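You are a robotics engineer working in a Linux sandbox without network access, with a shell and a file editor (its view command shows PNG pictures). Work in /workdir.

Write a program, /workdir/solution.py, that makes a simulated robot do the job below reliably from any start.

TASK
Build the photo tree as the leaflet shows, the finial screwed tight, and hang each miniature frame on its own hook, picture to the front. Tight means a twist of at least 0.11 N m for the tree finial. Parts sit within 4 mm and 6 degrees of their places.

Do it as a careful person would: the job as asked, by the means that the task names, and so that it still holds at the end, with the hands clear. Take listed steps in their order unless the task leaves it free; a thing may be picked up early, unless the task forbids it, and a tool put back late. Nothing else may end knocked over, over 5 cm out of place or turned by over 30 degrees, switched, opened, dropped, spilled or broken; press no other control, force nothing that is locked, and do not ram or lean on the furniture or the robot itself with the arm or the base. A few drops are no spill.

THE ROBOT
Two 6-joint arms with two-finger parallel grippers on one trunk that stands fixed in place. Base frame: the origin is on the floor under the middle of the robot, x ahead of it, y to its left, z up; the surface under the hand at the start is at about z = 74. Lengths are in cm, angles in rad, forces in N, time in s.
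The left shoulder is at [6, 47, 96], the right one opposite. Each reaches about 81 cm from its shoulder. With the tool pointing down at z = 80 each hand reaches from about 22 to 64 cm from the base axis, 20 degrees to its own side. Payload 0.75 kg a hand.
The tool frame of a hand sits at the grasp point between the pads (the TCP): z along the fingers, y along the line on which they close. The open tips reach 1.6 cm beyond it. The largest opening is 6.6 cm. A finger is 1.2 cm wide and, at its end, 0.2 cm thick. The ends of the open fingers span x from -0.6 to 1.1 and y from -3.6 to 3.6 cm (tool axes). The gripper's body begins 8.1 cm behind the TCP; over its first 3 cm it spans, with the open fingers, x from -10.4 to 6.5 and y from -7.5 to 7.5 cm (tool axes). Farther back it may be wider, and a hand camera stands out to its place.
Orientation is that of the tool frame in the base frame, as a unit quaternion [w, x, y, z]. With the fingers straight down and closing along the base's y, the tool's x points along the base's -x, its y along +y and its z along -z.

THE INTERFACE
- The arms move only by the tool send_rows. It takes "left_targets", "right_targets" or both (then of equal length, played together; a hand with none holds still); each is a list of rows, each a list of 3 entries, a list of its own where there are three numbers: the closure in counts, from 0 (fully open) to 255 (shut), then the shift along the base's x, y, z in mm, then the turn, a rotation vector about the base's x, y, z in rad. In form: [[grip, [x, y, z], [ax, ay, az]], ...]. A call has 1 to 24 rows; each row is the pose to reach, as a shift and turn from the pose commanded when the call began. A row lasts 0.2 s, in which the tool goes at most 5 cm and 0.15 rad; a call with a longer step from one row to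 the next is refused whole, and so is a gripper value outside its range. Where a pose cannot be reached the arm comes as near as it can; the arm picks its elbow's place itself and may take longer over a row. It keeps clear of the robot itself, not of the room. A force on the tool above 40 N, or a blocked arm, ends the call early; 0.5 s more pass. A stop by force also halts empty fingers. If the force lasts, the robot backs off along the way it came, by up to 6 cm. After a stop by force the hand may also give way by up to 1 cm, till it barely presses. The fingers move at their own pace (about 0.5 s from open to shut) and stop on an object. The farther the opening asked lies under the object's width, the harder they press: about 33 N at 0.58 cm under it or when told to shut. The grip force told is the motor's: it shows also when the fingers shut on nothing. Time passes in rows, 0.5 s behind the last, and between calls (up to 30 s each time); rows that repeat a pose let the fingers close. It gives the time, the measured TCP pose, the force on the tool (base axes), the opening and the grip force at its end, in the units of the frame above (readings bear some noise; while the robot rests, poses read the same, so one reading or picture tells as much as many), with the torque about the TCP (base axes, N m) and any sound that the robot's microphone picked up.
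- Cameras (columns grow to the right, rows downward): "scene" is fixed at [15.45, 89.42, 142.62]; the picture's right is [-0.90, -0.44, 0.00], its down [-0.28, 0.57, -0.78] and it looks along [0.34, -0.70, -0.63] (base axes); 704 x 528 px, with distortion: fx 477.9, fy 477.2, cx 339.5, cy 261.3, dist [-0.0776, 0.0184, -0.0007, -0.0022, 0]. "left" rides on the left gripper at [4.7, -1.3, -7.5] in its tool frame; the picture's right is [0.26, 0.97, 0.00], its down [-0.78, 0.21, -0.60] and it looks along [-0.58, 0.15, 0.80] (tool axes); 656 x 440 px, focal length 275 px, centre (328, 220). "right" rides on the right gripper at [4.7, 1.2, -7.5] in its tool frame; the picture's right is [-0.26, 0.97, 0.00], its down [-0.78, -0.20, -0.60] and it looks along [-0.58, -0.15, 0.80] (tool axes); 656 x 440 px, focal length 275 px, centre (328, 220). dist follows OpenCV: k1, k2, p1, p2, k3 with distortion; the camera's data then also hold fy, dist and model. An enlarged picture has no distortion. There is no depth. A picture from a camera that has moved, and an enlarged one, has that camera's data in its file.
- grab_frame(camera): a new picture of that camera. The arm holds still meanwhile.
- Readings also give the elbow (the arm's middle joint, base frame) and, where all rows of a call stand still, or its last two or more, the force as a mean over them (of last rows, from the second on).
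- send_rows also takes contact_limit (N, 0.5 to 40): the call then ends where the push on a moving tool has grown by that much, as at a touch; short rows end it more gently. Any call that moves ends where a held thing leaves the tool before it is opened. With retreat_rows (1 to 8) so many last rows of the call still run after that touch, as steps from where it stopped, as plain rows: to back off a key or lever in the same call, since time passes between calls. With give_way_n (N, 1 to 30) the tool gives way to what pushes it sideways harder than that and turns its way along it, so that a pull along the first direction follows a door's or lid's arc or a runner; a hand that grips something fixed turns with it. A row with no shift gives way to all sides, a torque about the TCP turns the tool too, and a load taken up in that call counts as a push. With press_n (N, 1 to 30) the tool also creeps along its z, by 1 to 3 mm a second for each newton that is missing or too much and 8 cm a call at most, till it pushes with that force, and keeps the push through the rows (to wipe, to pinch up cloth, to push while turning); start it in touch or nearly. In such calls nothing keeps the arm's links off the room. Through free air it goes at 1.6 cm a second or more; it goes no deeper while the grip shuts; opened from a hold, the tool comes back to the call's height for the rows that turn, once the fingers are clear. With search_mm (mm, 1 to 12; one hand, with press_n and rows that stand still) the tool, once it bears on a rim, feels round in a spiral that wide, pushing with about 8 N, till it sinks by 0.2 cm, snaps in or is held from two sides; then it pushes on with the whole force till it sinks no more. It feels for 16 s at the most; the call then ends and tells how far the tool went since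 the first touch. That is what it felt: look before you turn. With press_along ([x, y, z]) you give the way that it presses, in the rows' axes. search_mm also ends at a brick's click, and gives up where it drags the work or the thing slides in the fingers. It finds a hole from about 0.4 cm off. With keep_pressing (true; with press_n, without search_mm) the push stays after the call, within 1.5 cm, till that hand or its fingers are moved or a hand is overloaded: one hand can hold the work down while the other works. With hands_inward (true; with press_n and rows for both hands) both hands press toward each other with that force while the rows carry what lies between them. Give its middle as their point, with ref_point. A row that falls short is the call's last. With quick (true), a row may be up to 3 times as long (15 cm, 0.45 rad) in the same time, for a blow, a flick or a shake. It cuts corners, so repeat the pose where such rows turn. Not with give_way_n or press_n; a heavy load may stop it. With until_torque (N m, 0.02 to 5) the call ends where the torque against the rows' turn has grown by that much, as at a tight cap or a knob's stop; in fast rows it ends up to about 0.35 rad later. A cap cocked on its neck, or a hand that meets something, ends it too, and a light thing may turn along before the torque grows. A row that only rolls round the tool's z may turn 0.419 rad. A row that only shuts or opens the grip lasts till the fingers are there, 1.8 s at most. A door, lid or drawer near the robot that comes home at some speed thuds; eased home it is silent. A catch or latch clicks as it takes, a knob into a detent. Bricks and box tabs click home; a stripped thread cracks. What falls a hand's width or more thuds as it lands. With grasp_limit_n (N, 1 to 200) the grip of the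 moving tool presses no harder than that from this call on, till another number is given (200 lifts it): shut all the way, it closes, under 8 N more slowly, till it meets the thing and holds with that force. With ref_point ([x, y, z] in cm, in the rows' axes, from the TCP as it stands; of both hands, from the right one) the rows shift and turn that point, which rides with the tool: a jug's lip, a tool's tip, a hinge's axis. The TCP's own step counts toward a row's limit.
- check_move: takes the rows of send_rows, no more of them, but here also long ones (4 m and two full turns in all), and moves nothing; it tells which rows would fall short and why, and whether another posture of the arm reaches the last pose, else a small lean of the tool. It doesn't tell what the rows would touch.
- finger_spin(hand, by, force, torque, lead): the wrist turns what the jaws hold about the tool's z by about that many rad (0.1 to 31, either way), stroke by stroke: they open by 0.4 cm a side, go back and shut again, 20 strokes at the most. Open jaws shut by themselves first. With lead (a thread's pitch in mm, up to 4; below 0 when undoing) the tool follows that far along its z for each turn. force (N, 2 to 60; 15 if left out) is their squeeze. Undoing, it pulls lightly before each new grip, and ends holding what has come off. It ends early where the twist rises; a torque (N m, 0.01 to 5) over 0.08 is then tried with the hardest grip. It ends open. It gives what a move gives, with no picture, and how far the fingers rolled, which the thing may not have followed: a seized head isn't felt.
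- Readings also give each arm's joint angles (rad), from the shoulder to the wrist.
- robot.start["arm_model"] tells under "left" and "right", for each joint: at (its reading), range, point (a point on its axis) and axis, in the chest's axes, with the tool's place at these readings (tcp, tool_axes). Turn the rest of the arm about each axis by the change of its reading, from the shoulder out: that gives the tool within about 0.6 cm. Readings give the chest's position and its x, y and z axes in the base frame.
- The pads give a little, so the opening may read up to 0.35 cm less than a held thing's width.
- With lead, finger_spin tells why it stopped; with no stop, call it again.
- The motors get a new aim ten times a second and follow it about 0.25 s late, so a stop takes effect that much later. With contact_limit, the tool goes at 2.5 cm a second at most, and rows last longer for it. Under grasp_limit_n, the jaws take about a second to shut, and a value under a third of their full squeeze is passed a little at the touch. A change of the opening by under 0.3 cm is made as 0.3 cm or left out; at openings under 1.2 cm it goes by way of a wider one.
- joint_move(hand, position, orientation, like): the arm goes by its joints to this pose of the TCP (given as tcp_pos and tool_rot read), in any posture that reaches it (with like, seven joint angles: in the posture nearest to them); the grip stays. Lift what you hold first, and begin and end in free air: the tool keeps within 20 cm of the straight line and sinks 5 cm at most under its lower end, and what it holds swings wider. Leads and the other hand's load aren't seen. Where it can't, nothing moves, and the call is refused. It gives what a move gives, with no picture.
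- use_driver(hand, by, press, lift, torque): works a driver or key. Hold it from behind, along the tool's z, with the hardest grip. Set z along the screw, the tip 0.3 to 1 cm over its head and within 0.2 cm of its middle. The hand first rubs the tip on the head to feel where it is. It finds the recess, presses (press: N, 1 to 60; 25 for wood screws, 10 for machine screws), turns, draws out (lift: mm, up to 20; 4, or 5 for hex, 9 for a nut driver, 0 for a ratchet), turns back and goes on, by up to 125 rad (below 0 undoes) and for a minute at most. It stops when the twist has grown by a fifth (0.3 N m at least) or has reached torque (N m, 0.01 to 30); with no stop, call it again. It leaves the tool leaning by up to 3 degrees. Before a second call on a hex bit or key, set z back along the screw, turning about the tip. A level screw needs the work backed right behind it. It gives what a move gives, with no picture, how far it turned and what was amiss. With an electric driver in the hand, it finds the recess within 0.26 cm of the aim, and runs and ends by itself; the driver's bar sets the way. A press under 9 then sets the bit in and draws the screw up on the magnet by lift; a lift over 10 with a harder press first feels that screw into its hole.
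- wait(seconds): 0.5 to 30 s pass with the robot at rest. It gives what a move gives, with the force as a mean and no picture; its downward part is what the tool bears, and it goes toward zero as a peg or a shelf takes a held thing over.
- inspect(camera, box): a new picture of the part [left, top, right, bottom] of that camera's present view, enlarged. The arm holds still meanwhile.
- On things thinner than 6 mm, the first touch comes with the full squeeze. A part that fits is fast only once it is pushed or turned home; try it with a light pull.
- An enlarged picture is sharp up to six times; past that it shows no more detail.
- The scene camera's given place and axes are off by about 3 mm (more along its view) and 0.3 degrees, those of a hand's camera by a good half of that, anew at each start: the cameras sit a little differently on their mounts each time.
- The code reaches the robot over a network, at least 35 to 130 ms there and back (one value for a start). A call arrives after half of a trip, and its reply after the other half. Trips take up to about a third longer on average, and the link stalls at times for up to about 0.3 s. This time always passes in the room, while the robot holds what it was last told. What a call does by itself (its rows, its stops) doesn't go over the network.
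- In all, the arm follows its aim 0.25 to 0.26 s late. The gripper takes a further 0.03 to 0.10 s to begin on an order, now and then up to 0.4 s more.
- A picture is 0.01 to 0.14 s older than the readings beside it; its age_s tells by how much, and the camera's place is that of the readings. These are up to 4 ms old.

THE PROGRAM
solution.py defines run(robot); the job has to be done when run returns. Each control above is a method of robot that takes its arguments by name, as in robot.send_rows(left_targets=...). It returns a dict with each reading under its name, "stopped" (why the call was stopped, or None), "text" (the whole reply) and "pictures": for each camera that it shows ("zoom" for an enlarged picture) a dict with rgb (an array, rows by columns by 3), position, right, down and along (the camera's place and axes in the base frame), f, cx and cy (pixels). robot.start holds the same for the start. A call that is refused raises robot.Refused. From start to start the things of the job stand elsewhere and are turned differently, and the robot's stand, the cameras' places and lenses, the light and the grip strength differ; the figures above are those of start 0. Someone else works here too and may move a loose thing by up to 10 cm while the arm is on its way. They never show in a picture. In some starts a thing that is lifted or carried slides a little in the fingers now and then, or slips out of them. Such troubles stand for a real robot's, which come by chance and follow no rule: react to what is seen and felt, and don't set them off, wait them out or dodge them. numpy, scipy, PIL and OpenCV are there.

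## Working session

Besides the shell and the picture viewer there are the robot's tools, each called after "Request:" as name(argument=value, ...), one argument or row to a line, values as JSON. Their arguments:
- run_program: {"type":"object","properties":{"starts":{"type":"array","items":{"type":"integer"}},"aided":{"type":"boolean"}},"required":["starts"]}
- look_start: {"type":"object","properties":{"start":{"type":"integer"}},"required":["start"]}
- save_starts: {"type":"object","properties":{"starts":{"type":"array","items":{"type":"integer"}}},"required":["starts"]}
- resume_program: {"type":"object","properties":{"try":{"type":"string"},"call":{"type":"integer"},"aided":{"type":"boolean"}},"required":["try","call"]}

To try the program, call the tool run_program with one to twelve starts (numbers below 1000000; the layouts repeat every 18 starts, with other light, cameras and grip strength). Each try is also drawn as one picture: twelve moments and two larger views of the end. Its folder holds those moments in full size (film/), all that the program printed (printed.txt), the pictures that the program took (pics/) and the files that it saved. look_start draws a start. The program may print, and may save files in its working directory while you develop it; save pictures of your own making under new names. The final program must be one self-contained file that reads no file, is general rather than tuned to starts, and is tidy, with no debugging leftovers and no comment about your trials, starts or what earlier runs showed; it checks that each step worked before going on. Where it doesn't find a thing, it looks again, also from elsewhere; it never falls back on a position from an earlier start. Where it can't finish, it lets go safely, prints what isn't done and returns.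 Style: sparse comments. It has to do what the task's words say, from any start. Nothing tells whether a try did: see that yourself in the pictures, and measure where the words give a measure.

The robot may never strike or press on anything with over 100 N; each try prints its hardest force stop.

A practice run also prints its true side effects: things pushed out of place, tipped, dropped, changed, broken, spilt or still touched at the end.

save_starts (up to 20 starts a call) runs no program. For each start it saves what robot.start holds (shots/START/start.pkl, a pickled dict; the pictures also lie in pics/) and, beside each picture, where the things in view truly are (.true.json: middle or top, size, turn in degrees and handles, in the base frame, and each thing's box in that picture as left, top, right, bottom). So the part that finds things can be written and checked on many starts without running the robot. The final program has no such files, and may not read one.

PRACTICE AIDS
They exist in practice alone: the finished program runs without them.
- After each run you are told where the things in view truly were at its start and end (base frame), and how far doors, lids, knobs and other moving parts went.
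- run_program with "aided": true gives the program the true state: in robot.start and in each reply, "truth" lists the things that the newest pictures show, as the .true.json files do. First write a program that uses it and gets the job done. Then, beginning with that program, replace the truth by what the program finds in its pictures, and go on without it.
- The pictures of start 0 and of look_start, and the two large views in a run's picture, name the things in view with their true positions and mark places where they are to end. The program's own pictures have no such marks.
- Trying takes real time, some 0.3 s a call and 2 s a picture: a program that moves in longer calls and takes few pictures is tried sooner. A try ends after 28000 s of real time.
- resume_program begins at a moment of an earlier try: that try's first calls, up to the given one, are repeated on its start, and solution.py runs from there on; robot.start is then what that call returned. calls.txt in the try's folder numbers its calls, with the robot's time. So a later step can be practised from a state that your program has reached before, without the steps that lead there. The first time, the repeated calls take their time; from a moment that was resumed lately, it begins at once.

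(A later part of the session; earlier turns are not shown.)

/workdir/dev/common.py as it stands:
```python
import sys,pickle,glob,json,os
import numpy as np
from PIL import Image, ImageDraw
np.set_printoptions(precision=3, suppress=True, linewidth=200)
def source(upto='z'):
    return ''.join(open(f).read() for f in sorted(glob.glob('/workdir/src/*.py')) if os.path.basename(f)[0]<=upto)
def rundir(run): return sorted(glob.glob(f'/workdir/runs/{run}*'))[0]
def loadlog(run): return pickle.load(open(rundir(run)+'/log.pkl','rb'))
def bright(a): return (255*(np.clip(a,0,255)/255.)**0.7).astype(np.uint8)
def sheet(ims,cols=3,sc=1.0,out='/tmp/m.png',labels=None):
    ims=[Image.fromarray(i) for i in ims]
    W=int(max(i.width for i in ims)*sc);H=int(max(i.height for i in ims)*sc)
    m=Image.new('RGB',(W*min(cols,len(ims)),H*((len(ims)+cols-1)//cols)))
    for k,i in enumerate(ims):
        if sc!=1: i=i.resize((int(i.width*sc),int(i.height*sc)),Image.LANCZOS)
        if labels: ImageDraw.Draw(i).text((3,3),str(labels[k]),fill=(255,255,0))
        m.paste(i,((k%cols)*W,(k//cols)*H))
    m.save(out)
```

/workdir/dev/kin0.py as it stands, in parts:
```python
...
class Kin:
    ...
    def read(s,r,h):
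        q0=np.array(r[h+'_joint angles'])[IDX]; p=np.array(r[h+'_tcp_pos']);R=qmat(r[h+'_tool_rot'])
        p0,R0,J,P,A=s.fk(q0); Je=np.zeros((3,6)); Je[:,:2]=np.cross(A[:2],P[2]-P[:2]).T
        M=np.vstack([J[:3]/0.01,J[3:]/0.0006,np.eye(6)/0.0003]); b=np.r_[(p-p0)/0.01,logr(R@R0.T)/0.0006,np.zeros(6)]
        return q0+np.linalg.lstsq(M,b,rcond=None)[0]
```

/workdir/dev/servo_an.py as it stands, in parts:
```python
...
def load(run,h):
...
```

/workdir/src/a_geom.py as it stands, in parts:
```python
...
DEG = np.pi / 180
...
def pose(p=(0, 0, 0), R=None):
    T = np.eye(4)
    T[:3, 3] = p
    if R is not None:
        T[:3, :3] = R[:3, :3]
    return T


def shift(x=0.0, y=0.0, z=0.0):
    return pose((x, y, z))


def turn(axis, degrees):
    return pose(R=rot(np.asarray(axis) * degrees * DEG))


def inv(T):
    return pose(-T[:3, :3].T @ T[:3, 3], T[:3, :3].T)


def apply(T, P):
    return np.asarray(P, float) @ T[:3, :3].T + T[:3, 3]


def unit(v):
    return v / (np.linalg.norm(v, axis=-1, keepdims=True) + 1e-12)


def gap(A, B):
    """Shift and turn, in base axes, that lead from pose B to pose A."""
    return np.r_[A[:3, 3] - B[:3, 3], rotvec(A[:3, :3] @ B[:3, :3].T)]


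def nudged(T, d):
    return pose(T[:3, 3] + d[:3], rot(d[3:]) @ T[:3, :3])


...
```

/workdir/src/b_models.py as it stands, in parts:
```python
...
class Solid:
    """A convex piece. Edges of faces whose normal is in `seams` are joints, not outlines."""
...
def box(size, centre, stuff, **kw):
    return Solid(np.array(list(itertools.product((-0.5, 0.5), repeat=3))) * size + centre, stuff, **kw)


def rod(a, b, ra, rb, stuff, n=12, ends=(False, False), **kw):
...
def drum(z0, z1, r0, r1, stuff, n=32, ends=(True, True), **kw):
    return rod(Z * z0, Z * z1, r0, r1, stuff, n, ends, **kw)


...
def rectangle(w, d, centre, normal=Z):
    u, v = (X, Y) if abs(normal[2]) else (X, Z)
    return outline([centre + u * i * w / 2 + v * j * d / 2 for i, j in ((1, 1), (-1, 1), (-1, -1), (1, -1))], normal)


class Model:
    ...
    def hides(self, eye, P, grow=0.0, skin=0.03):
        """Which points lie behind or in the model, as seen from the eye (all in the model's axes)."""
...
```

View /tmp/m.png

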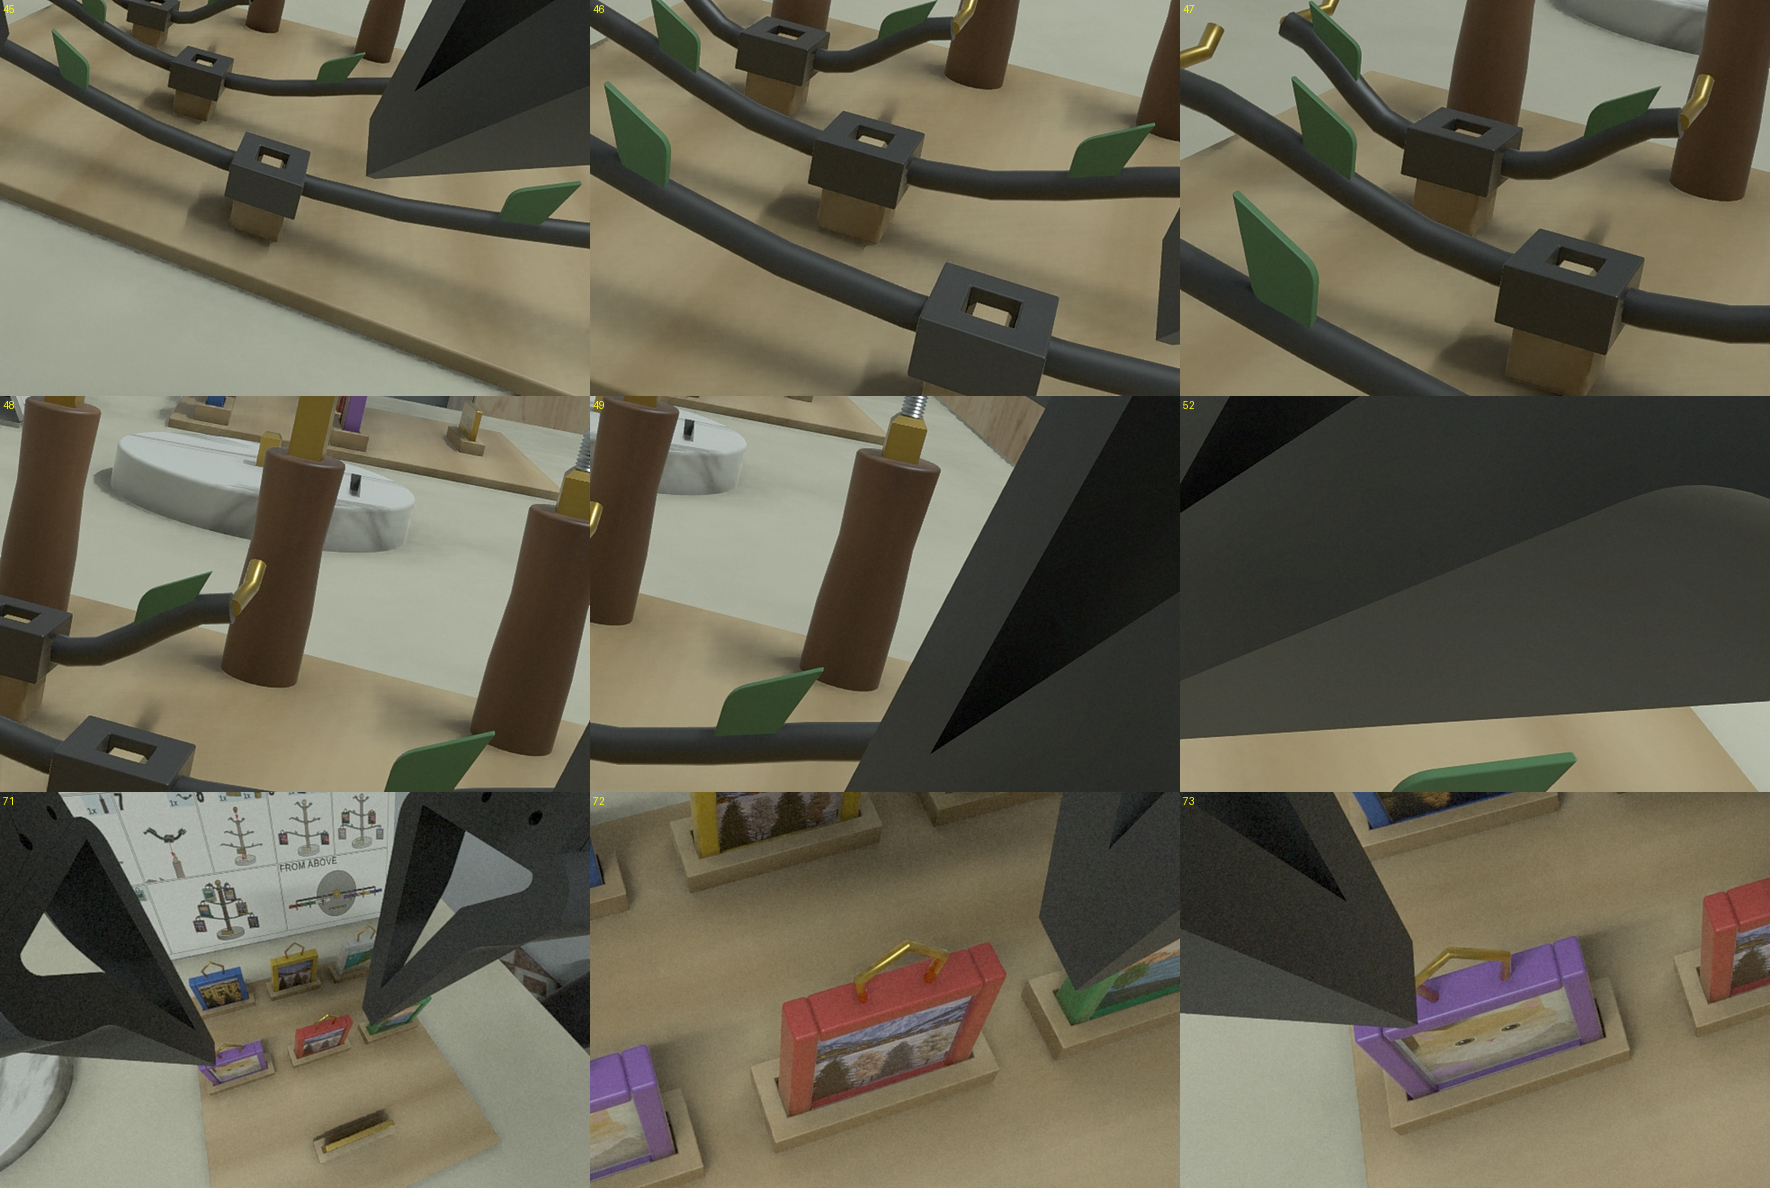

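```bash
cd /workdir; cat > dev/vis0.py <<'EOF'
# offline version of the fitter, with shape parameters
import sys; sys.path.insert(0,'/workdir/dev')
from common import *
exec(open('/workdir/src/a_geom.py').read()); exec(open('/workdir/src/b_models.py').read())
class Node:
    def __init__(s,T,model=None,name=''): s.T=T.copy(); s.T0=T.copy(); s.model=model; s.name=name; s.sig=None
class Pic:
    def __init__(s,c,eye):
        s.eye=eye; s.f=c['f']; s.c=np.array([c['cx'],c['cy']])-0.5; s.rgb=c['rgb']; s.size=np.array(s.rgb.shape[1::-1])
        I=cv2.GaussianBlur(s.rgb.astype(np.float32),(0,0),0.8)
        s.img=I@np.array([[1/3,1/3,1/3],[.8,-.8,0],[.4,.4,-.8]],np.float32).T
        s.cam=c['cam']; s.raw=c; s.mask=None
    def project(s,P):
        Q=apply(inv(s.eye.T),P); z=np.maximum(Q[...,2],1e-3)
        return Q[...,:2]/z[...,None]*s.f+s.c,z
def campose(c):
    R=np.array([c['right'],c['down'],c['along']]).T; u,_,v=np.linalg.svd(R); return pose(c['position'],u@v)
def samples(pic,b,others,step=6):
    m=b.model; e=apply(inv(b.T),pic.eye.T[:3,3])
    f1=((e-m.a)*m.n1).sum(1)>0; f2=((e-m.a)*m.n2).sum(1)>0
    k=np.flatnonzero((f1!=f2)|(f1&f2&m.crease))
    ua,za=pic.project(apply(b.T,m.a[k])); ub,zb=pic.project(apply(b.T,m.b[k]))
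    L=np.linalg.norm(m.b[k]-m.a[k],axis=1)
    px=np.where(np.minimum(za,zb)>2,np.linalg.norm(ua-ub,axis=1),np.where(np.maximum(za,zb)>2,L*pic.f/15,0))
    cum=np.cumsum(np.minimum(px,4000)); 
    if len(cum)==0 or cum[-1]<step: return None
    at=np.arange(step/2,cum[-1],step); i=np.searchsorted(cum,at); t=1-(cum[i]-at)/np.minimum(px,4000)[i]; k=k[i]
    P=m.a[k]+t[:,None]*(m.b[k]-m.a[k]); D=unit(m.b[k]-m.a[k]); W=apply(b.T,P)
    u,z=pic.project(W); ok=(z>2)&(u>4).all(1)&(u<pic.size-5).all(1)
    P,D,W,k,u=P[ok],D[ok],W[ok],k[ok],u[ok]
    if not len(P): return None
    ok=np.ones(len(P),bool)
    for o in others:
        Ti=inv(o.T); ok&=~o.model.hides(apply(Ti,pic.eye.T[:3,3]),apply(Ti,W))
    if pic.mask is not None: ok&=~pic.mask[u[:,1].astype(int),u[:,0].astype(int)]
    if ok.sum()<2: return None
    P,D,W,k,u=P[ok],D[ok],W[ok],k[ok],u[ok]
    tg=unit(pic.project(apply(b.T,P+0.01*D))[0]-u); n=tg[:,::-1]*[1,-1]
    return dict(P=P,D=D,k=k,u=u,n=n,sil=(f1!=f2)[k],pic=pic,b=b,z=pic.project(W)[1])
def measure(S,reach):
    pic=S['pic']; o=np.arange(-reach-1,reach+2,dtype=np.float32); n=S['n']; tg=n[:,::-1]*[1,-1]
    prof=0
    for a in (-2,0,2):
        M=((S['u']+a*tg)[:,None]+o[None,:,None]*n[:,None]).astype(np.float32)
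        prof=prof+cv2.remap(pic.img,M[...,0],M[...,1],cv2.INTER_LINEAR,borderMode=cv2.BORDER_REPLICATE)/3
    g=np.linalg.norm(prof[:,2:]-prof[:,:-2],axis=2)/2
    l,c,r=g[:,:-2],g[:,1:-1],g[:,2:]
    S['w']=np.where((c>=l)&(c>r),c*c/(c*c+2.0**2),0)*(c>0.7)
    S['off']=o[2:-2]+np.clip(0.5*(l-r)/np.minimum(l-2*c+r,-1e-6),-.5,.5)
def finger_mask(pic):
    I=cv2.GaussianBlur(pic.rgb,(0,0),2).astype(float)
    return I
def overlay(pic,bodies,sc=1,col=None):
    im=bright(pic.rgb); 
    if sc!=1: im=cv2.resize(im,None,fx=sc,fy=sc,interpolation=cv2.INTER_CUBIC)
    for b in bodies:
        S=samples(pic,b,bodies,step=4/sc)
        if S is None: continue
        for u in S['u']:
            v=np.round((u+.5)*sc-.5).astype(int); im[v[1],v[0]]=(255,0,255)
    return im
def solve(pics,bodies,sched,params=None,build=None,free=(),verbose=False,step=6,minsig=0.6):
    nodes=list({id(p.eye):p.eye for p in pics if p.eye.sig is not None}.values())+[b for b in bodies if b.sig is not None]
    ix={id(n):6*i for i,n in enumerate(nodes)}; N=6*len(nodes)+len(free)
    for cm in sched:
        SS=[]
        pert={}
        for j,nm in enumerate(free):
            pp=dict(params); pp[nm]+=0.01
            for b in bodies:
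                if getattr(b,'kind',None) and nm[0] in b.keys: 
                    if (b.kind,j) not in pert: pert[b.kind,j]=build(b.kind,pp)
        for p in pics:
            for b in bodies:
                S=samples(p,b,bodies,step)
                if S is None: continue
                S['reach']=int(np.clip(cm*p.f/np.median(S['z']),3,40)); measure(S,S['reach']+1); SS.append(S)
                S['dP']={}
                for j in range(len(free)):
                    m=pert.get((getattr(b,'kind',None),j))
                    if m is None: continue
                    ks,first,iv=np.unique(S['k'],return_index=True,return_inverse=True)
                    m0=b.model; d=np.minimum(np.linalg.norm(m0.a[ks][:,None]-m.a,axis=2)+np.linalg.norm(m0.b[ks][:,None]-m.b,axis=2),np.linalg.norm(m0.a[ks][:,None]-m.b,axis=2)+np.linalg.norm(m0.b[ks][:,None]-m.a,axis=2))
                    kk=d.argmin(1)[iv]; D=unit(m.b[kk]-m.a[kk]); v=m.a[kk]-S['P']; v-=D*(v*D).sum(1)[:,None]
                    v[d.min(1)[iv]>0.1]=0
                    S['dP'][j]=v/0.01
        dpar=np.zeros(len(free))
        for it in range(4):
            H=np.zeros((N,N)); gv=np.zeros(N); st=[]
            for S in SS:
                p,b=S['pic'],S['b']; P=S['P']+sum(v*dpar[j] for j,v in S['dP'].items()); W=apply(b.T,P); u,z=p.project(W)
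                r=S['off']-((u-S['u'])*S['n']).sum(1)[:,None]; sg=max(S['reach']*0.6*0.75**it,1.0)
                w=S['w']*np.exp(-0.5*(r/sg)**2); i=w.argmax(1); a=np.arange(len(i)); r=r[a,i]; w=w[a,i]
                S['r']=r;S['wt']=w
                gc=np.c_[S['n']*p.f,-((u-p.c)*S['n']).sum(1)]/z[:,None]; gw=gc@p.eye.T[:3,:3].T
                cols=[];Js=[]
                if id(b) in ix: cols+=list(range(ix[id(b)],ix[id(b)]+6)); Js.append(np.c_[gw,np.cross(W-b.T[:3,3],gw)])
                if id(p.eye) in ix: cols+=list(range(ix[id(p.eye)],ix[id(p.eye)]+6)); Js.append(-np.c_[gw,np.cross(W-p.eye.T[:3,3],gw)])
                for j,v in S['dP'].items(): cols.append(6*len(nodes)+j); Js.append(((v@b.T[:3,:3].T)*gw).sum(1)[:,None])
                if not cols: continue
                J=np.hstack(Js); ww=w/(max(minsig,sg*0.7)**2*4); H[np.ix_(cols,cols)]+=J.T@(J*ww[:,None]); gv[cols]+=J.T@(ww*r)
            for n in nodes:
                k=ix[id(n)]; I=np.diag(1/np.array(n.sig,float)**2); H[k:k+6,k:k+6]+=I; gv[k:k+6]+=I@gap(n.T0,n.T)
            for j in range(len(free)): H[6*len(nodes)+j,6*len(nodes)+j]+=1/0.1**2
            d=np.linalg.solve(H,gv)
            for n in nodes: n.T=nudged(n.T,d[ix[id(n)]:ix[id(n)]+6])
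            dpar+=d[6*len(nodes):]
        if len(free):
            for j,nm in enumerate(free): params[nm]+=dpar[j]
            ms={}
            for b in bodies:
                if getattr(b,'kind',None):
                    if b.kind not in ms: ms[b.kind]=build(b.kind,params)
                    b.model=ms[b.kind]
    C=np.linalg.inv(H)
    for n in nodes: n.cov=C[ix[id(n)]:ix[id(n)]+6,ix[id(n)]:ix[id(n)]+6]
    return SS,np.sqrt(np.diag(C))[6*len(nodes):]
def rotsearch(pic,bodies,span=7,stepd=0.7):
    gx=cv2.Sobel(pic.img,cv2.CV_32F,1,0)/8; gy=cv2.Sobel(pic.img,cv2.CV_32F,0,1)/8
    maps=[]
    for k in range(8):
        a=k*np.pi/8; g=np.linalg.norm(gx*np.cos(a)+gy*np.sin(a),axis=2); t=np.linalg.norm(-gx*np.sin(a)+gy*np.cos(a),axis=2)
        g=np.maximum(g-2*t,0); g=g*g/(g*g+9)
        if pic.mask is not None: g[pic.mask]=0
        maps.append(cv2.GaussianBlur(cv2.dilate(g.astype(np.float32),np.ones((5,5))),(0,0),1.5))
    maps=np.array(maps)
    SS=[S for S in (samples(pic,b,bodies,5) for b in bodies) if S]
    if not SS: return 0
    W=np.vstack([apply(S['b'].T,S['P']) for S in SS]); n=np.vstack([S['n'] for S in SS]); k=np.round(np.arctan2(n[:,1],n[:,0])/(np.pi/8)).astype(int)%8
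    Q=apply(inv(pic.eye.T),W); a=np.arange(-span,span+.01,stepd)*DEG
    best=(-1,None)
    for x in a:
        V=np.array(list(itertools.product([x],a,a))); R=Rotation.from_rotvec(V).as_matrix(); q=Q@R
        u=np.round(q[...,:2]/q[...,2:]*pic.f+pic.c).astype(int); ok=(u>=0).all(2)&(u<pic.size).all(2); u=np.clip(u,0,pic.size-1)
        sc=(maps[k,u[...,1],u[...,0]]*ok).mean(1); i=sc.argmax()
        if sc[i]>best[0]: best=(sc[i],R[i])
    pic.eye.T=pic.eye.T@pose(R=best[1]); return best[0]
EOF
cat > dev/parts0.py <<'EOF'
from vis0 import *
PAR=dict(f_r=6.83,f_h=2.0,f_b=0.15,f_t=0.45,f_c=0.15,f_cz=0.2,f_sy=-4.2,f_sw=6.1,f_sd=0.5,f_top=3.6,
 t_r0=1.05,t_r1=0.92,t_r2=1.03,t_zw=3.8,t_h=6.5,t_t=0.45,t_c=0.15,t_cz=0.2,t_top=9.1,t_zs=7.4,t_sr=0.3,t_stop=8.5,
 h_w=2.0,h_h=1.2,h_hole=0.98,h_z=1.2,h_seat=1.4,
 b_r0=0.3,b_r1=0.25,b_hr=0.16,b_hz=0,b_hy=-2.2,b_hz1=0,b_ty=-2.8,b_tz=0.7,
 p_w=6.0,p_d=0.4,p_h=2.8,m_w=5.2,m_d=1.0,m_h=6.0,m_x0=0.9,m_x1=1.15,m_z1=7.1,m_z2=7.9,m_r=0.11,m_b=0.55,
 n_r=1.3,n_r0=0.8,n_z0=1.2,n_z1=2.1,n_r2=0.8,n_h=3.0)
for c,L in (('L',14.2),('M',9.7),('S',5.25)):
    for k,(fr,z) in enumerate(((0.33,0.65),(0.72,1.9),(1,2.3))): PAR[f'{c}_x{k}']=1+(L-1)*fr; PAR[f'{c}_z{k}']=z
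    PAR[f'{c}_hx']=L
def tenon(z0,z1,t,c,cz):
    sq=np.array([(1,1),(-1,1),(-1,-1),(1,-1)])
    return Solid(np.vstack([np.c_[sq*r,np.full(4,z)] for r,z in ((t,z0),(t,z1-cz),(t-c,z1))]),'brass')
def build(kind,p):
    if kind=='foot':
        return Model([drum(0,p['f_h']-p['f_b'],p['f_r'],p['f_r'],'marble',72,(True,False)),drum(p['f_h']-p['f_b'],p['f_h'],p['f_r'],p['f_r']-p['f_b'],'marble',72,(False,True),creases=False),
            tenon(p['f_h'],p['f_top'],p['f_t'],p['f_c'],p['f_cz'])],rectangle(p['f_sw'],p['f_sd'],np.array([0,p['f_sy'],p['f_h']])))
    if kind in('plain','threaded'):
        s=[drum(0,p['t_zw'],p['t_r0'],p['t_r1'],'trunk',32,(True,False)),drum(p['t_zw'],p['t_h'],p['t_r1'],p['t_r2'],'trunk',32,(False,True))]
        if kind=='plain': s.append(tenon(p['t_h'],p['t_top'],p['t_t'],p['t_c'],p['t_cz']))
        else: s+=[tenon(p['t_h'],p['t_zs'],p['t_t'],p['t_c'],p['t_cz']),drum(p['t_zs'],p['t_stop'],p['t_sr'],p['t_sr'],'steel',16,(False,True))]
        return Model(s)
    if kind in 'LMS':
        s=[box([p['h_w'],p['h_w'],p['h_h']],[0,0,p['h_h']/2],'iron')]
        for sg in(-1,1):
            pts=[[sg*0.9,0,p['h_h']/2]]+[[sg*p[f'{kind}_x{k}'],0,p[f'{kind}_z{k}']] for k in range(3)]
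            r=np.linspace(p['b_r0'],p['b_r1'],4)
            s+=[rod(pts[k],pts[k+1],r[k],r[k+1],'iron',ends=(False,k==2)) for k in range(3)]
            z=p[f'{kind}_z2']; x=sg*p[f'{kind}_hx']
            h=[[x,0,z+p['b_hz']],[x,p['b_hy'],z+p['b_hz1']],[x,p['b_ty'],z+p['b_tz']]]
            s+=[rod(h[k],h[k+1],p['b_hr'],p['b_hr'],'brass',ends=(False,k==1)) for k in range(2)]
        return Model(s,rectangle(p['h_hole'],p['h_hole'],Z*p['h_h']))
    if kind=='plate': return Model([box([p['p_w'],p['p_d'],p['p_h']],[0,0,p['p_h']/2],'brass')])
    if kind=='frame':
        s=[box([p['m_w'],p['m_d'],p['m_h']],[0,0,p['m_h']/2],'frame')]
        for sg in(-1,1):
            h=[[sg*p['m_x0'],0,p['m_h']],[sg*p['m_x1'],0,p['m_z1']],[0,0,p['m_z2']]]
            s+=[rod(h[k],h[k+1],p['m_r'],p['m_r'],'brass',8) for k in range(2)]
        return Model(s,rectangle(p['m_w']-2*p['m_b'],p['m_h']-2*p['m_b'],np.array([0,-p['m_d']/2,p['m_h']/2]),-Y))
    if kind=='finial':
        return Model([drum(0,p['n_z0'],p['n_r0'],p['n_r0'],'brass',16,(True,False)),drum(p['n_z0'],p['n_z1'],p['n_r'],p['n_r'],'brass',16),drum(p['n_z1'],p['n_h'],p['n_r'],p['n_r2'],'brass',16,(False,True))])
KEYS=dict(foot='f',plain='t',threaded='t',L='hbL',M='hbM',S='hbS',plate='p',frame='m',finial='n')
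def at(x,y,z,yaw): return shift(x,y,z)@turn(Z,yaw)
def world4(p):
    B=at(40.2,27.9,74,-96); M=at(41.1,-40,74,-86); out=[]
    def add(kind,T,sig,model=None):
        b=Node(T,model or build(kind,p),kind); b.sig=sig; out.append(b)
        if model is None: b.kind=kind; b.keys=KEYS[kind]
    flat=[.1,.1,.002,1e-4,1e-4,.02]
    add('bb',B,flat,Model([box([25,31,.6],[0,0,.3],'wood')]))
    add('mb',M,flat,Model([box([25,24,.6],[0,0,.3],'wood')]))
    add('foot',at(45,-8,74,-90),[.02,.02,.002,1e-4,1e-4,.002])
    for k,y in zip(('threaded','plain','plain'),(-3.4,3.6,10.6)): add(k,B@shift(9.5,y,.6),flat)
    for k,x,y in zip('LMS',(-10,-4,2),(0,4,8.5)): add(k,B@shift(x,y,1.8)@turn(Z,90),[.1,.1,.002,.01,.01,.03])
    add('finial',at(27.7,21.8,74.6,52),flat)
    add('plate',at(33.6,-40.5,74.6,-86),flat)
    for x,y in ((42.1,-39.9),(50,-31),(42.7,-48.2),(50.6,-39.3),(51.1,-47.6),(41.5,-31.6)): add('frame',at(x,y,74.6,-86),flat)
    return out
def pics_of(run):
    P=[e[1] for e in loadlog(run) if e[0]=='pic']; out=[]; eye=None; key=None
    for c in P:
        k=(c['cam'],)+tuple(np.round(c['position'],0)) if c['cam']=='scene' else None
        if eye is None or 'dist' in c or c['f']<300 or c['cam']!=eye.name: eye=Node(campose(c),name=c['cam']); eye.sig=[1,1,1,.1,.1,.1] if c['cam']!='scene' else [.3,.3,.3,.005,.005,.005]; eye.read=c['read']
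        out.append(Pic(c,eye))
    return out
EOF
cat > /tmp/t.py <<'EOF'
import sys; sys.path.insert(0,'dev')
from parts0 import *
P=pics_of('008')
# finger silhouettes
sheet([bright(P[i].rgb) for i in (26,10,18,27,19,23)],3,1.0)
EOF
python3 /tmp/t.py
```

```text
(no output)
```

View /tmp/m.png

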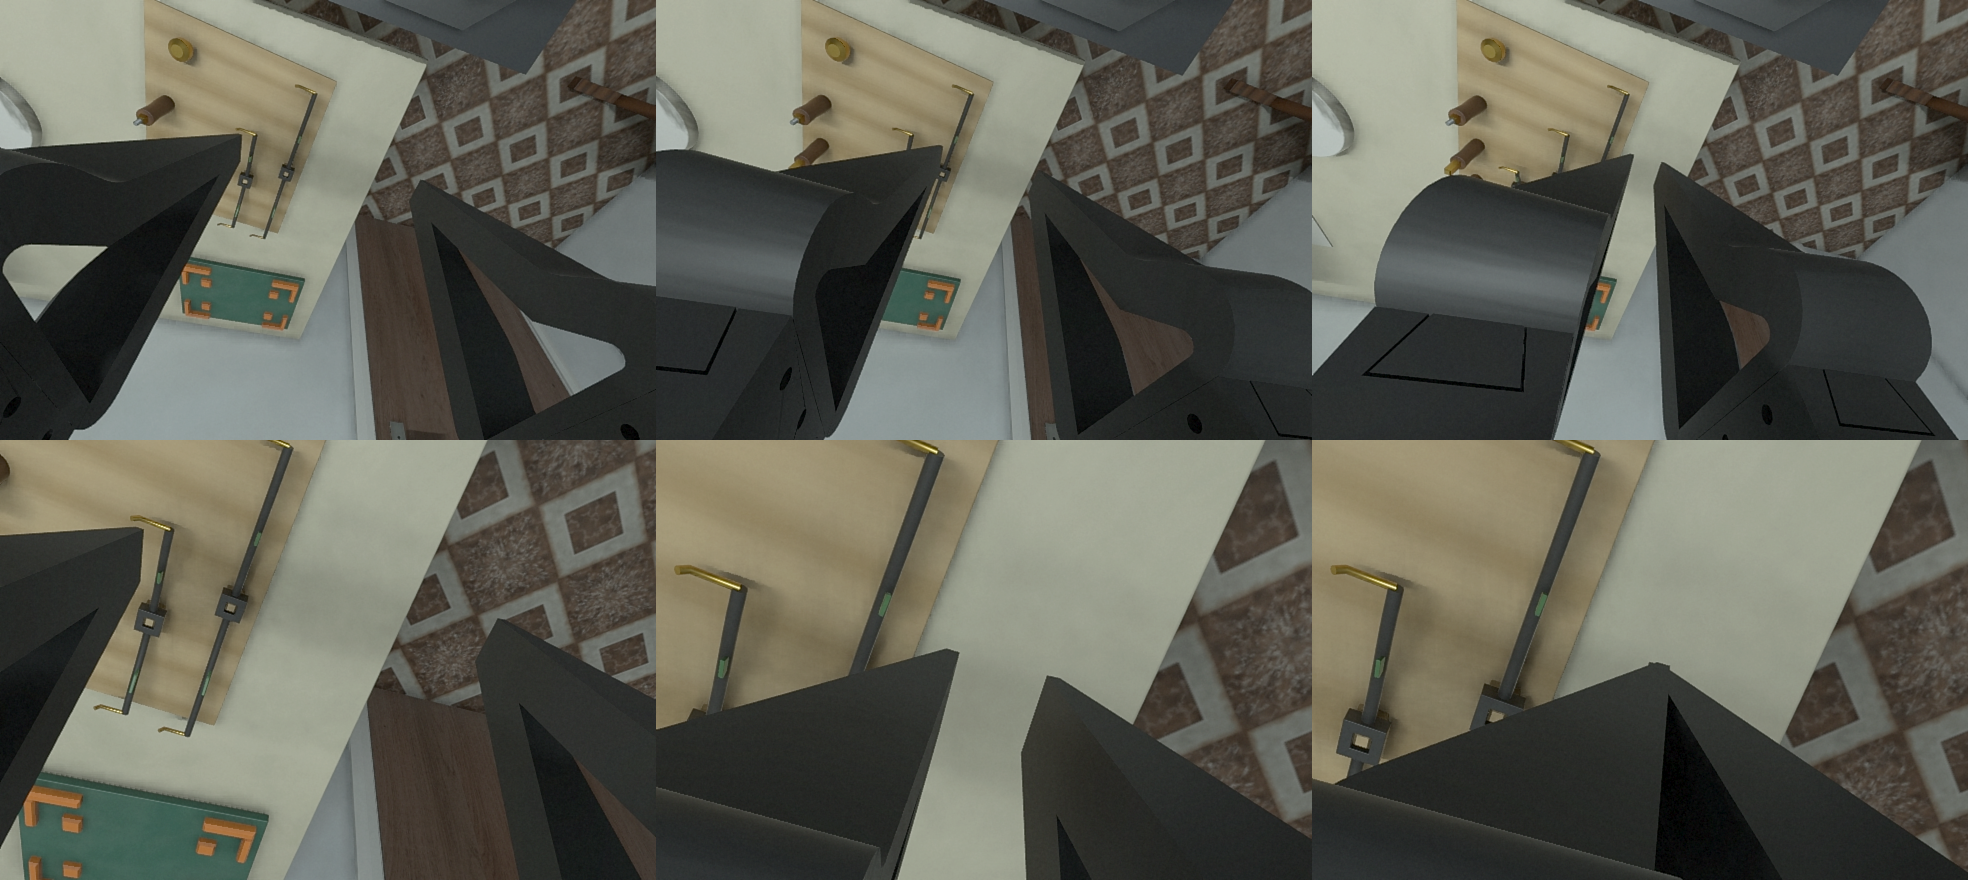

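```bash
cd /workdir; cat > /tmp/t.py <<'EOF'
import sys; sys.path.insert(0,'dev')
from parts0 import *
from scipy.optimize import least_squares
P=pics_of('008')
def toolT(c,h):
    r=c['read']; q=r[h+'_tool_rot']; return pose(r[h+'_tcp_pos'],Rotation.from_quat(q[1:]+q[:1]).as_matrix())
M={}
for h in('left','right'):
    Ms=[inv(toolT(p.raw,h))@campose(p.raw) for p in P if p.cam==h and p.f<300]
    M[h]=np.mean(Ms,0); print(h); print(M[h].round(4))
print([P[i].raw['read']['left_grip_width'] for i in (26,6,10,14,18,22)])
def tri(obs):
    def res(x):
        out=[]
        for i,side,u in obs:
            p=P[i]; w=p.raw['read']['left_grip_width']; Q=apply(inv(M['left']),[x[0],side*(w/2+x[1]),x[2]]); out+=list(Q[:2]/Q[2]*p.f+p.c-u)
        return out
    r=least_squares(res,[0,0,0]); return r.x,np.abs(r.fun).max()
print('A',tri([(27,-1,(143,89)),(27,1,(497,179)),(19,-1,(303,213)),(19,1,(392,236))]))
print('A2',tri([(27,-1,(136,87)),(27,1,(505,181)),(19,-1,(292,209)),(19,1,(404,239))]))
print('B',tri([(27,-1,(140,141)),(27,1,(476,219)),(19,1,(365,314))]))
print('inner far base',tri([(26,-1,(108,412)),(10,-1,(179,425))]))
print('bulge near-x, outer',tri([(18,-1,(63,305)),(18,1,(619,355))]))
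print('bulge top',tri([(18,-1,(140,176)),(18,1,(570,260))]))
print('bulge top inner',tri([(18,-1,(297,215)),(18,1,(478,246))]))
print('bulge base inner',tri([(18,-1,(262,333)),(10,-1,(137,315)),(18,1,(480,365)),(10,1,(570,372))]))
print('hole tip',tri([(26,-1,(218,176)),(26,1,(433,224)),(10,-1,(272,174)),(10,1,(389,213))]))
EOF
python3 /tmp/t.py
```

```text
left
[[ 0.256 -0.776 -0.577  4.719]
 [ 0.967  0.205  0.154 -1.244]
 [-0.001 -0.597  0.802 -7.49 ]
 [ 0.     0.     0.     1.   ]]
right
[[-0.256 -0.776 -0.577  4.77 ]
 [ 0.967 -0.205 -0.152  1.265]
 [-0.    -0.597  0.802 -7.56 ]
 [ 0.     0.     0.     1.   ]]
[6.55, 4.99, 3.51, 1.9, 0.99, 0.0]
A (array([ 0.992, -0.039,  1.328]), np.float64(6.634741700660811))
A2 (array([1.017, 0.082, 1.282]), np.float64(7.489456375251166))
B (array([-0.048,  0.006,  1.494]), np.float64(7.52099002554786))
inner far base (array([-3.449,  0.868, -5.178]), np.float64(3.429111522641392))
bulge near-x, outer (array([ 2.315,  2.428, -5.975]), np.float64(18.262798564164427))
bulge top (array([ 2.794,  2.429, -4.666]), np.float64(4.792779735189072))
bulge top inner (array([ 2.967,  0.619, -5.022]), np.float64(3.807037005912008))
bulge base inner (array([ 2.113,  0.686, -5.967]), np.float64(6.912431740518855))
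hole tip (array([ 0.55 ,  0.055, -0.546]), np.float64(9.820705226243803))
```

```bash
cd /workdir; cat > /tmp/t.py <<'EOF'
import sys; sys.path.insert(0,'dev')
from parts0 import *
def toolT(r,h):
    q=r[h+'_tool_rot']; return pose(r[h+'_tcp_pos'],Rotation.from_quat(q[1:]+q[:1]).as_matrix())
fp=dict(g_xa=1.0,g_za=1.3,g_xb=-0.05,g_zb=1.5,g_t=0.13,g_xc=2.3,g_yc=0.5,g_xd=-3.2,g_yd=0.7,g_xe=2.3,g_ye=2.4,g_y0=0)
def fb(kind,p):
    s=1 if kind=='fp' else -1
    V=np.array([[p['g_xa'],0,p['g_za']],[p['g_xb'],0,p['g_zb']],[p['g_xa'],p['g_t'],p['g_za']],[p['g_xb'],p['g_t'],p['g_zb']],
      [p['g_xc'],p['g_yc'],-4],[p['g_xd'],p['g_yd'],-5],[p['g_xe'],p['g_ye'],-4],[p['g_xd'],p['g_ye']+.3,-5]])
    V[:,1]+=p['g_y0']
    m=Model([Solid(V*[1,s,1],'finger',creases=False)]); keep=np.maximum(m.a[:,2],m.b[:,2])>0
    for k in('a','b','n1','n2','crease','stuff'): setattr(m,k,getattr(m,k)[keep])
    return m
groups=[]
P=pics_of('008')
for h in('left','right'):
    ps=[p for p in P[6:30] if p.cam==h and p.raw['read'][h+'_grip_width']>0.5]
    groups.append((h,[(p.raw,p.raw['read']) for p in ps]))
for s in range(36):
    d=pickle.load(open(f'shots/{s}/start.pkl','rb'))
    for h in('left','right'): c=dict(d['pictures'][h]); c['cam']=h; groups.append((h,[(c,d)]))
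Ms={h:[(inv(toolT(g[0][1],h))@campose(g[0][0]))[:3,3] for hh,g in groups if hh==h] for h in('left','right')}
for h in Ms: print(h,np.mean(Ms[h],0),np.std(Ms[h],0))
# one picture per finger pair: bodies differ per opening, so solve by hand with per-picture bodies
import vis0
allp=[];bodies={}
for h,g in groups[:22]:
    eye=Node(inv(toolT(g[0][1],h))@campose(g[0][0]),name=h); eye.sig=[.15,.15,.15,.002,.002,.002]
    for c,r in g:
        p=Pic(c,eye); w=r[h+'_grip_width']; allp.append(p)
        key=round(w,1)
        if key not in bodies:
            bodies[key]=[Node(shift(y=s*w/2),fb(k,fp)) for s,k in((1,'fp'),(-1,'fm'))]
            for b,k in zip(bodies[key],('fp','fm')): b.kind=k;b.keys='g'
        p.own=bodies[key]
        if w<6: 
            p.mask=np.zeros(p.rgb.shape[:2],bool); v=np.arange(440)[:,None]+0*np.arange(656); u=np.arange(656)+0*v
            ray=np.dstack([(u-p.c[0])/p.f,(v-p.c[1])/p.f,np.ones(u.shape)])@eye.T[:3,:3].T
            q=eye.T[:3,3]+ray*(7.5/ray[...,2:]); p.mask=(abs(q[...,1])>w/2+1.8)
old=vis0.samples
vis0.samples=lambda p,b,o,step=6: old(p,b,p.own,step) if b in p.own else None
BB=[b for v in bodies.values() for b in v]
SS,sd=solve(allp,BB,[0.4,0.4,0.3,0.2,0.15,0.1,0.1],fp,fb,list(fp))
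print({k:round(float(v),3) for k,v in fp.items()},sd)
print(np.array([gap(e.T,e.T0)[:3] for e in {id(p.eye):p.eye for p in allp}.values()]).T.round(2))
sheet([overlay(allp[i],allp[i].own) for i in (0,1,6,7,10,11)],3,1.0)
EOF
python3 /tmp/t.py
```

```text
left [ 4.711 -1.253 -7.491] [0.017 0.017 0.018]
right [ 4.714  1.261 -7.544] [0.044 0.047 0.015]
{'g_xa': 0.813, 'g_za': 1.653, 'g_xb': -0.172, 'g_zb': 1.624, 'g_t': 0.185, 'g_xc': 2.3, 'g_yc': 0.524, 'g_xd': -2.589, 'g_yd': 0.673, 'g_xe': 1.918, 'g_ye': 2.716, 'g_y0': -0.008} [0.028 0.032 0.028 0.032 0.011 0.1   0.1   0.031 0.008 0.029 0.032 0.002]
[[-0.02  0.09 -0.18  0.07  0.1   0.16 -0.07  0.05  0.23 -0.05 -0.04  0.07 -0.1   0.09  0.   -0.18 -0.04  0.12 -0.15  0.02 -0.17 -0.01]
 [-0.11 -0.07  0.14  0.2  -0.05 -0.2   0.22  0.02 -0.04 -0.05 -0.08 -0.06  0.    0.13 -0.01 -0.05 -0.18  0.02 -0.18  0.02  0.14  0.11]
 [ 0.   -0.28  0.21  0.19 -0.38 -0.15  0.12 -0.06 -0.15  0.07  0.02 -0.19 -0.18 -0.17  0.15  0.18  0.36  0.01  0.06 -0.15  0.24  0.11]]
```

View /tmp/m.png

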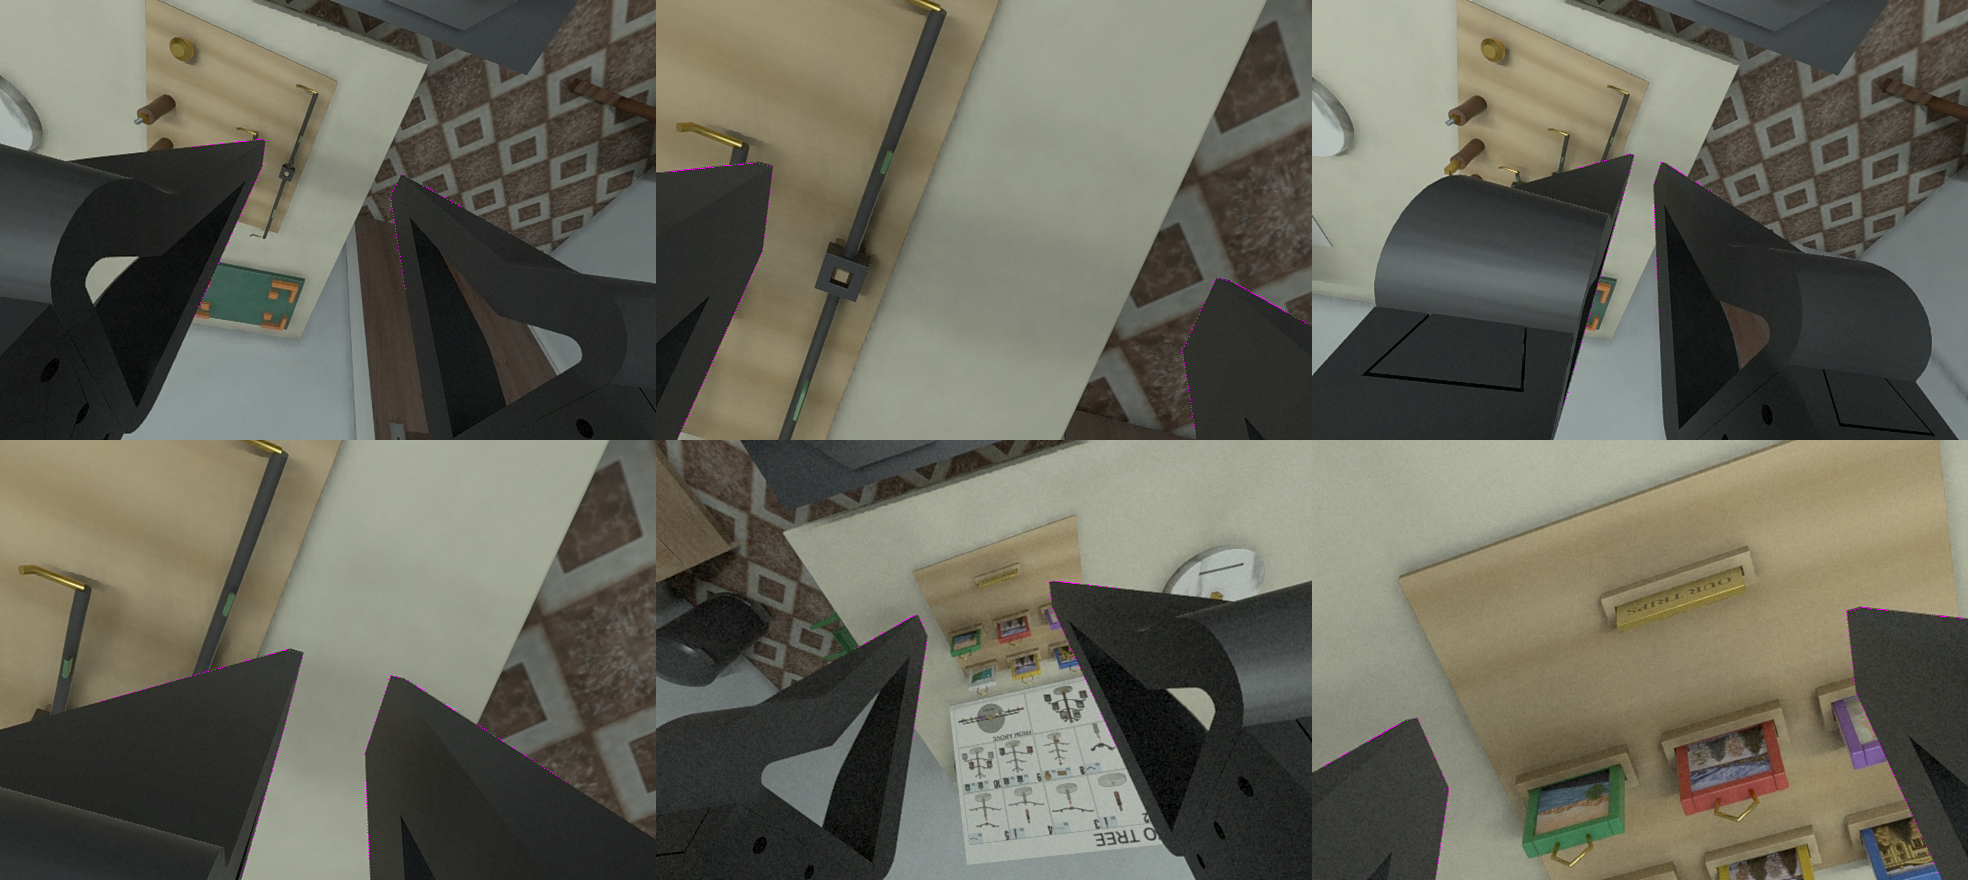

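```bash
cd /workdir; cat >> dev/parts0.py <<'EOF'
def toolT(r,h):
    q=r[h+'_tool_rot']; return pose(r[h+'_tcp_pos'],Rotation.from_quat(q[1:]+q[:1]).as_matrix())
WEDGE=np.array([[.81,0,1.65],[-.17,0,1.62],[.81,.19,1.65],[-.17,.19,1.62],[2.3,.52,-4],[-2.6,.67,-5],[1.92,2.72,-4],[-2.6,3.0,-5]])
BULGE=np.array([[x,y,z] for x,z in ((2.0,-3.9),(2.7,-4.3),(3.0,-5.0),(2.8,-5.7),(2.0,-8.1),(-3.6,-8.1),(-3.0,-4.6)) for y in (.6,2.9)])
def add_mask(p):
    if p.cam=='scene': return
    r=p.raw['read']; w=r[p.cam+'_grip_width']; Mi=inv(campose(p.raw))@toolT(r,p.cam); m=np.zeros(p.rgb.shape[:2],np.uint8)
    for s in(1,-1):
        for V in(WEDGE,BULGE):
            V=(V+[0,w/2,0])*[1,s,1]; V=(V[:,None]+0.22*np.vstack([np.eye(3),-np.eye(3)])).reshape(-1,3)
            Q=apply(Mi,V); u=Q[:,:2]/np.maximum(Q[:,2:],0.3)*p.f+p.c
            cv2.fillConvexPoly(m,cv2.convexHull(np.round(u).astype(np.int32)),1)
    p.mask=m>0
EOF
cat > /tmp/t.py <<'EOF'
import sys; sys.path.insert(0,'dev')
from parts0 import *
P=pics_of('008'); par=dict(PAR); Wd=world4(par)
for p in P: add_mask(p)
use=P[1:6]+P[26:27]+P[28:29]+P[30:]
for b in Wd: b.keep=b.sig; b.sig=None
for p in use:
    if p.f<300:
        s=rotsearch(p,Wd); p.eye.sig=[.6,.6,.6,.1,.1,.1]; solve([p],Wd,[1,.6,.4,.3]); print(P.index(p),round(s,2),gap(p.eye.T,p.eye.T0)*[1,1,1,57,57,57])
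solve(P[1:6],Wd,[1,.6,.4,.3]); print(gap(P[1].eye.T,P[1].eye.T0)*[1,1,1,57,57,57])
for b in Wd: b.sig=b.keep
solve(use,Wd,[.3,.2])
pickle.dump(([p.eye.T for p in P],[b.T for b in Wd],par),open('/tmp/s008.pkl','wb'))
ims=[]
for i in (46,47,48,72,92,96):
    im=overlay(P[i],Wd); im[P[i].mask&(np.indices(P[i].mask.shape).sum(0)%6==0)]=(0,90,255); ims.append(im[::-1,::-1])
sheet(ims,3,1.0)
EOF
time python3 /tmp/t.py
```

```text
26 0.87 [-0.108  0.077 -0.345  0.506 -2.823  1.284]
28 0.75 [-0.53  -0.029  0.475 -0.235 -2.248  0.278]
30 0.76 [-0.258 -0.539 -0.386  1.693 -2.433  0.493]
36 0.85 [-0.162 -0.056 -0.019  0.58  -1.956  0.071]
44 0.78 [-0.108  0.012 -0.151  2.539  0.978 -0.419]
53 0.6 [-0.675 -0.577 -0.282 -2.301 -1.86  -1.369]
61 0.75 [-0.075 -0.524 -0.254  1.151 -1.774  0.52 ]
67 0.54 [-0.517  0.052 -0.356  2.141  0.571 -1.527]
71 0.73 [-0.362  0.061  0.287 -0.338 -2.125  0.639]
76 0.6 [-1.046  0.481  0.29   0.56  -0.724  1.793]
81 0.63 [-0.913  0.403  0.36   0.475 -1.266  1.96 ]
86 0.75 [-0.534  0.458  0.472  0.269 -2.452  0.732]
91 0.81 [-0.685  0.35  -0.017  0.36  -2.213  0.231]
95 0.55 [-0.676 -0.13  -0.379  0.526  0.531  3.665]
99 0.79 [-0.167  0.271 -0.169 -0.058 -2.098  0.219]
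[ 0.272  0.308 -0.443 -0.162 -0.08  -0.332]
real	0m11.902s
user	0m11.586s
sys	0m0.616s
```

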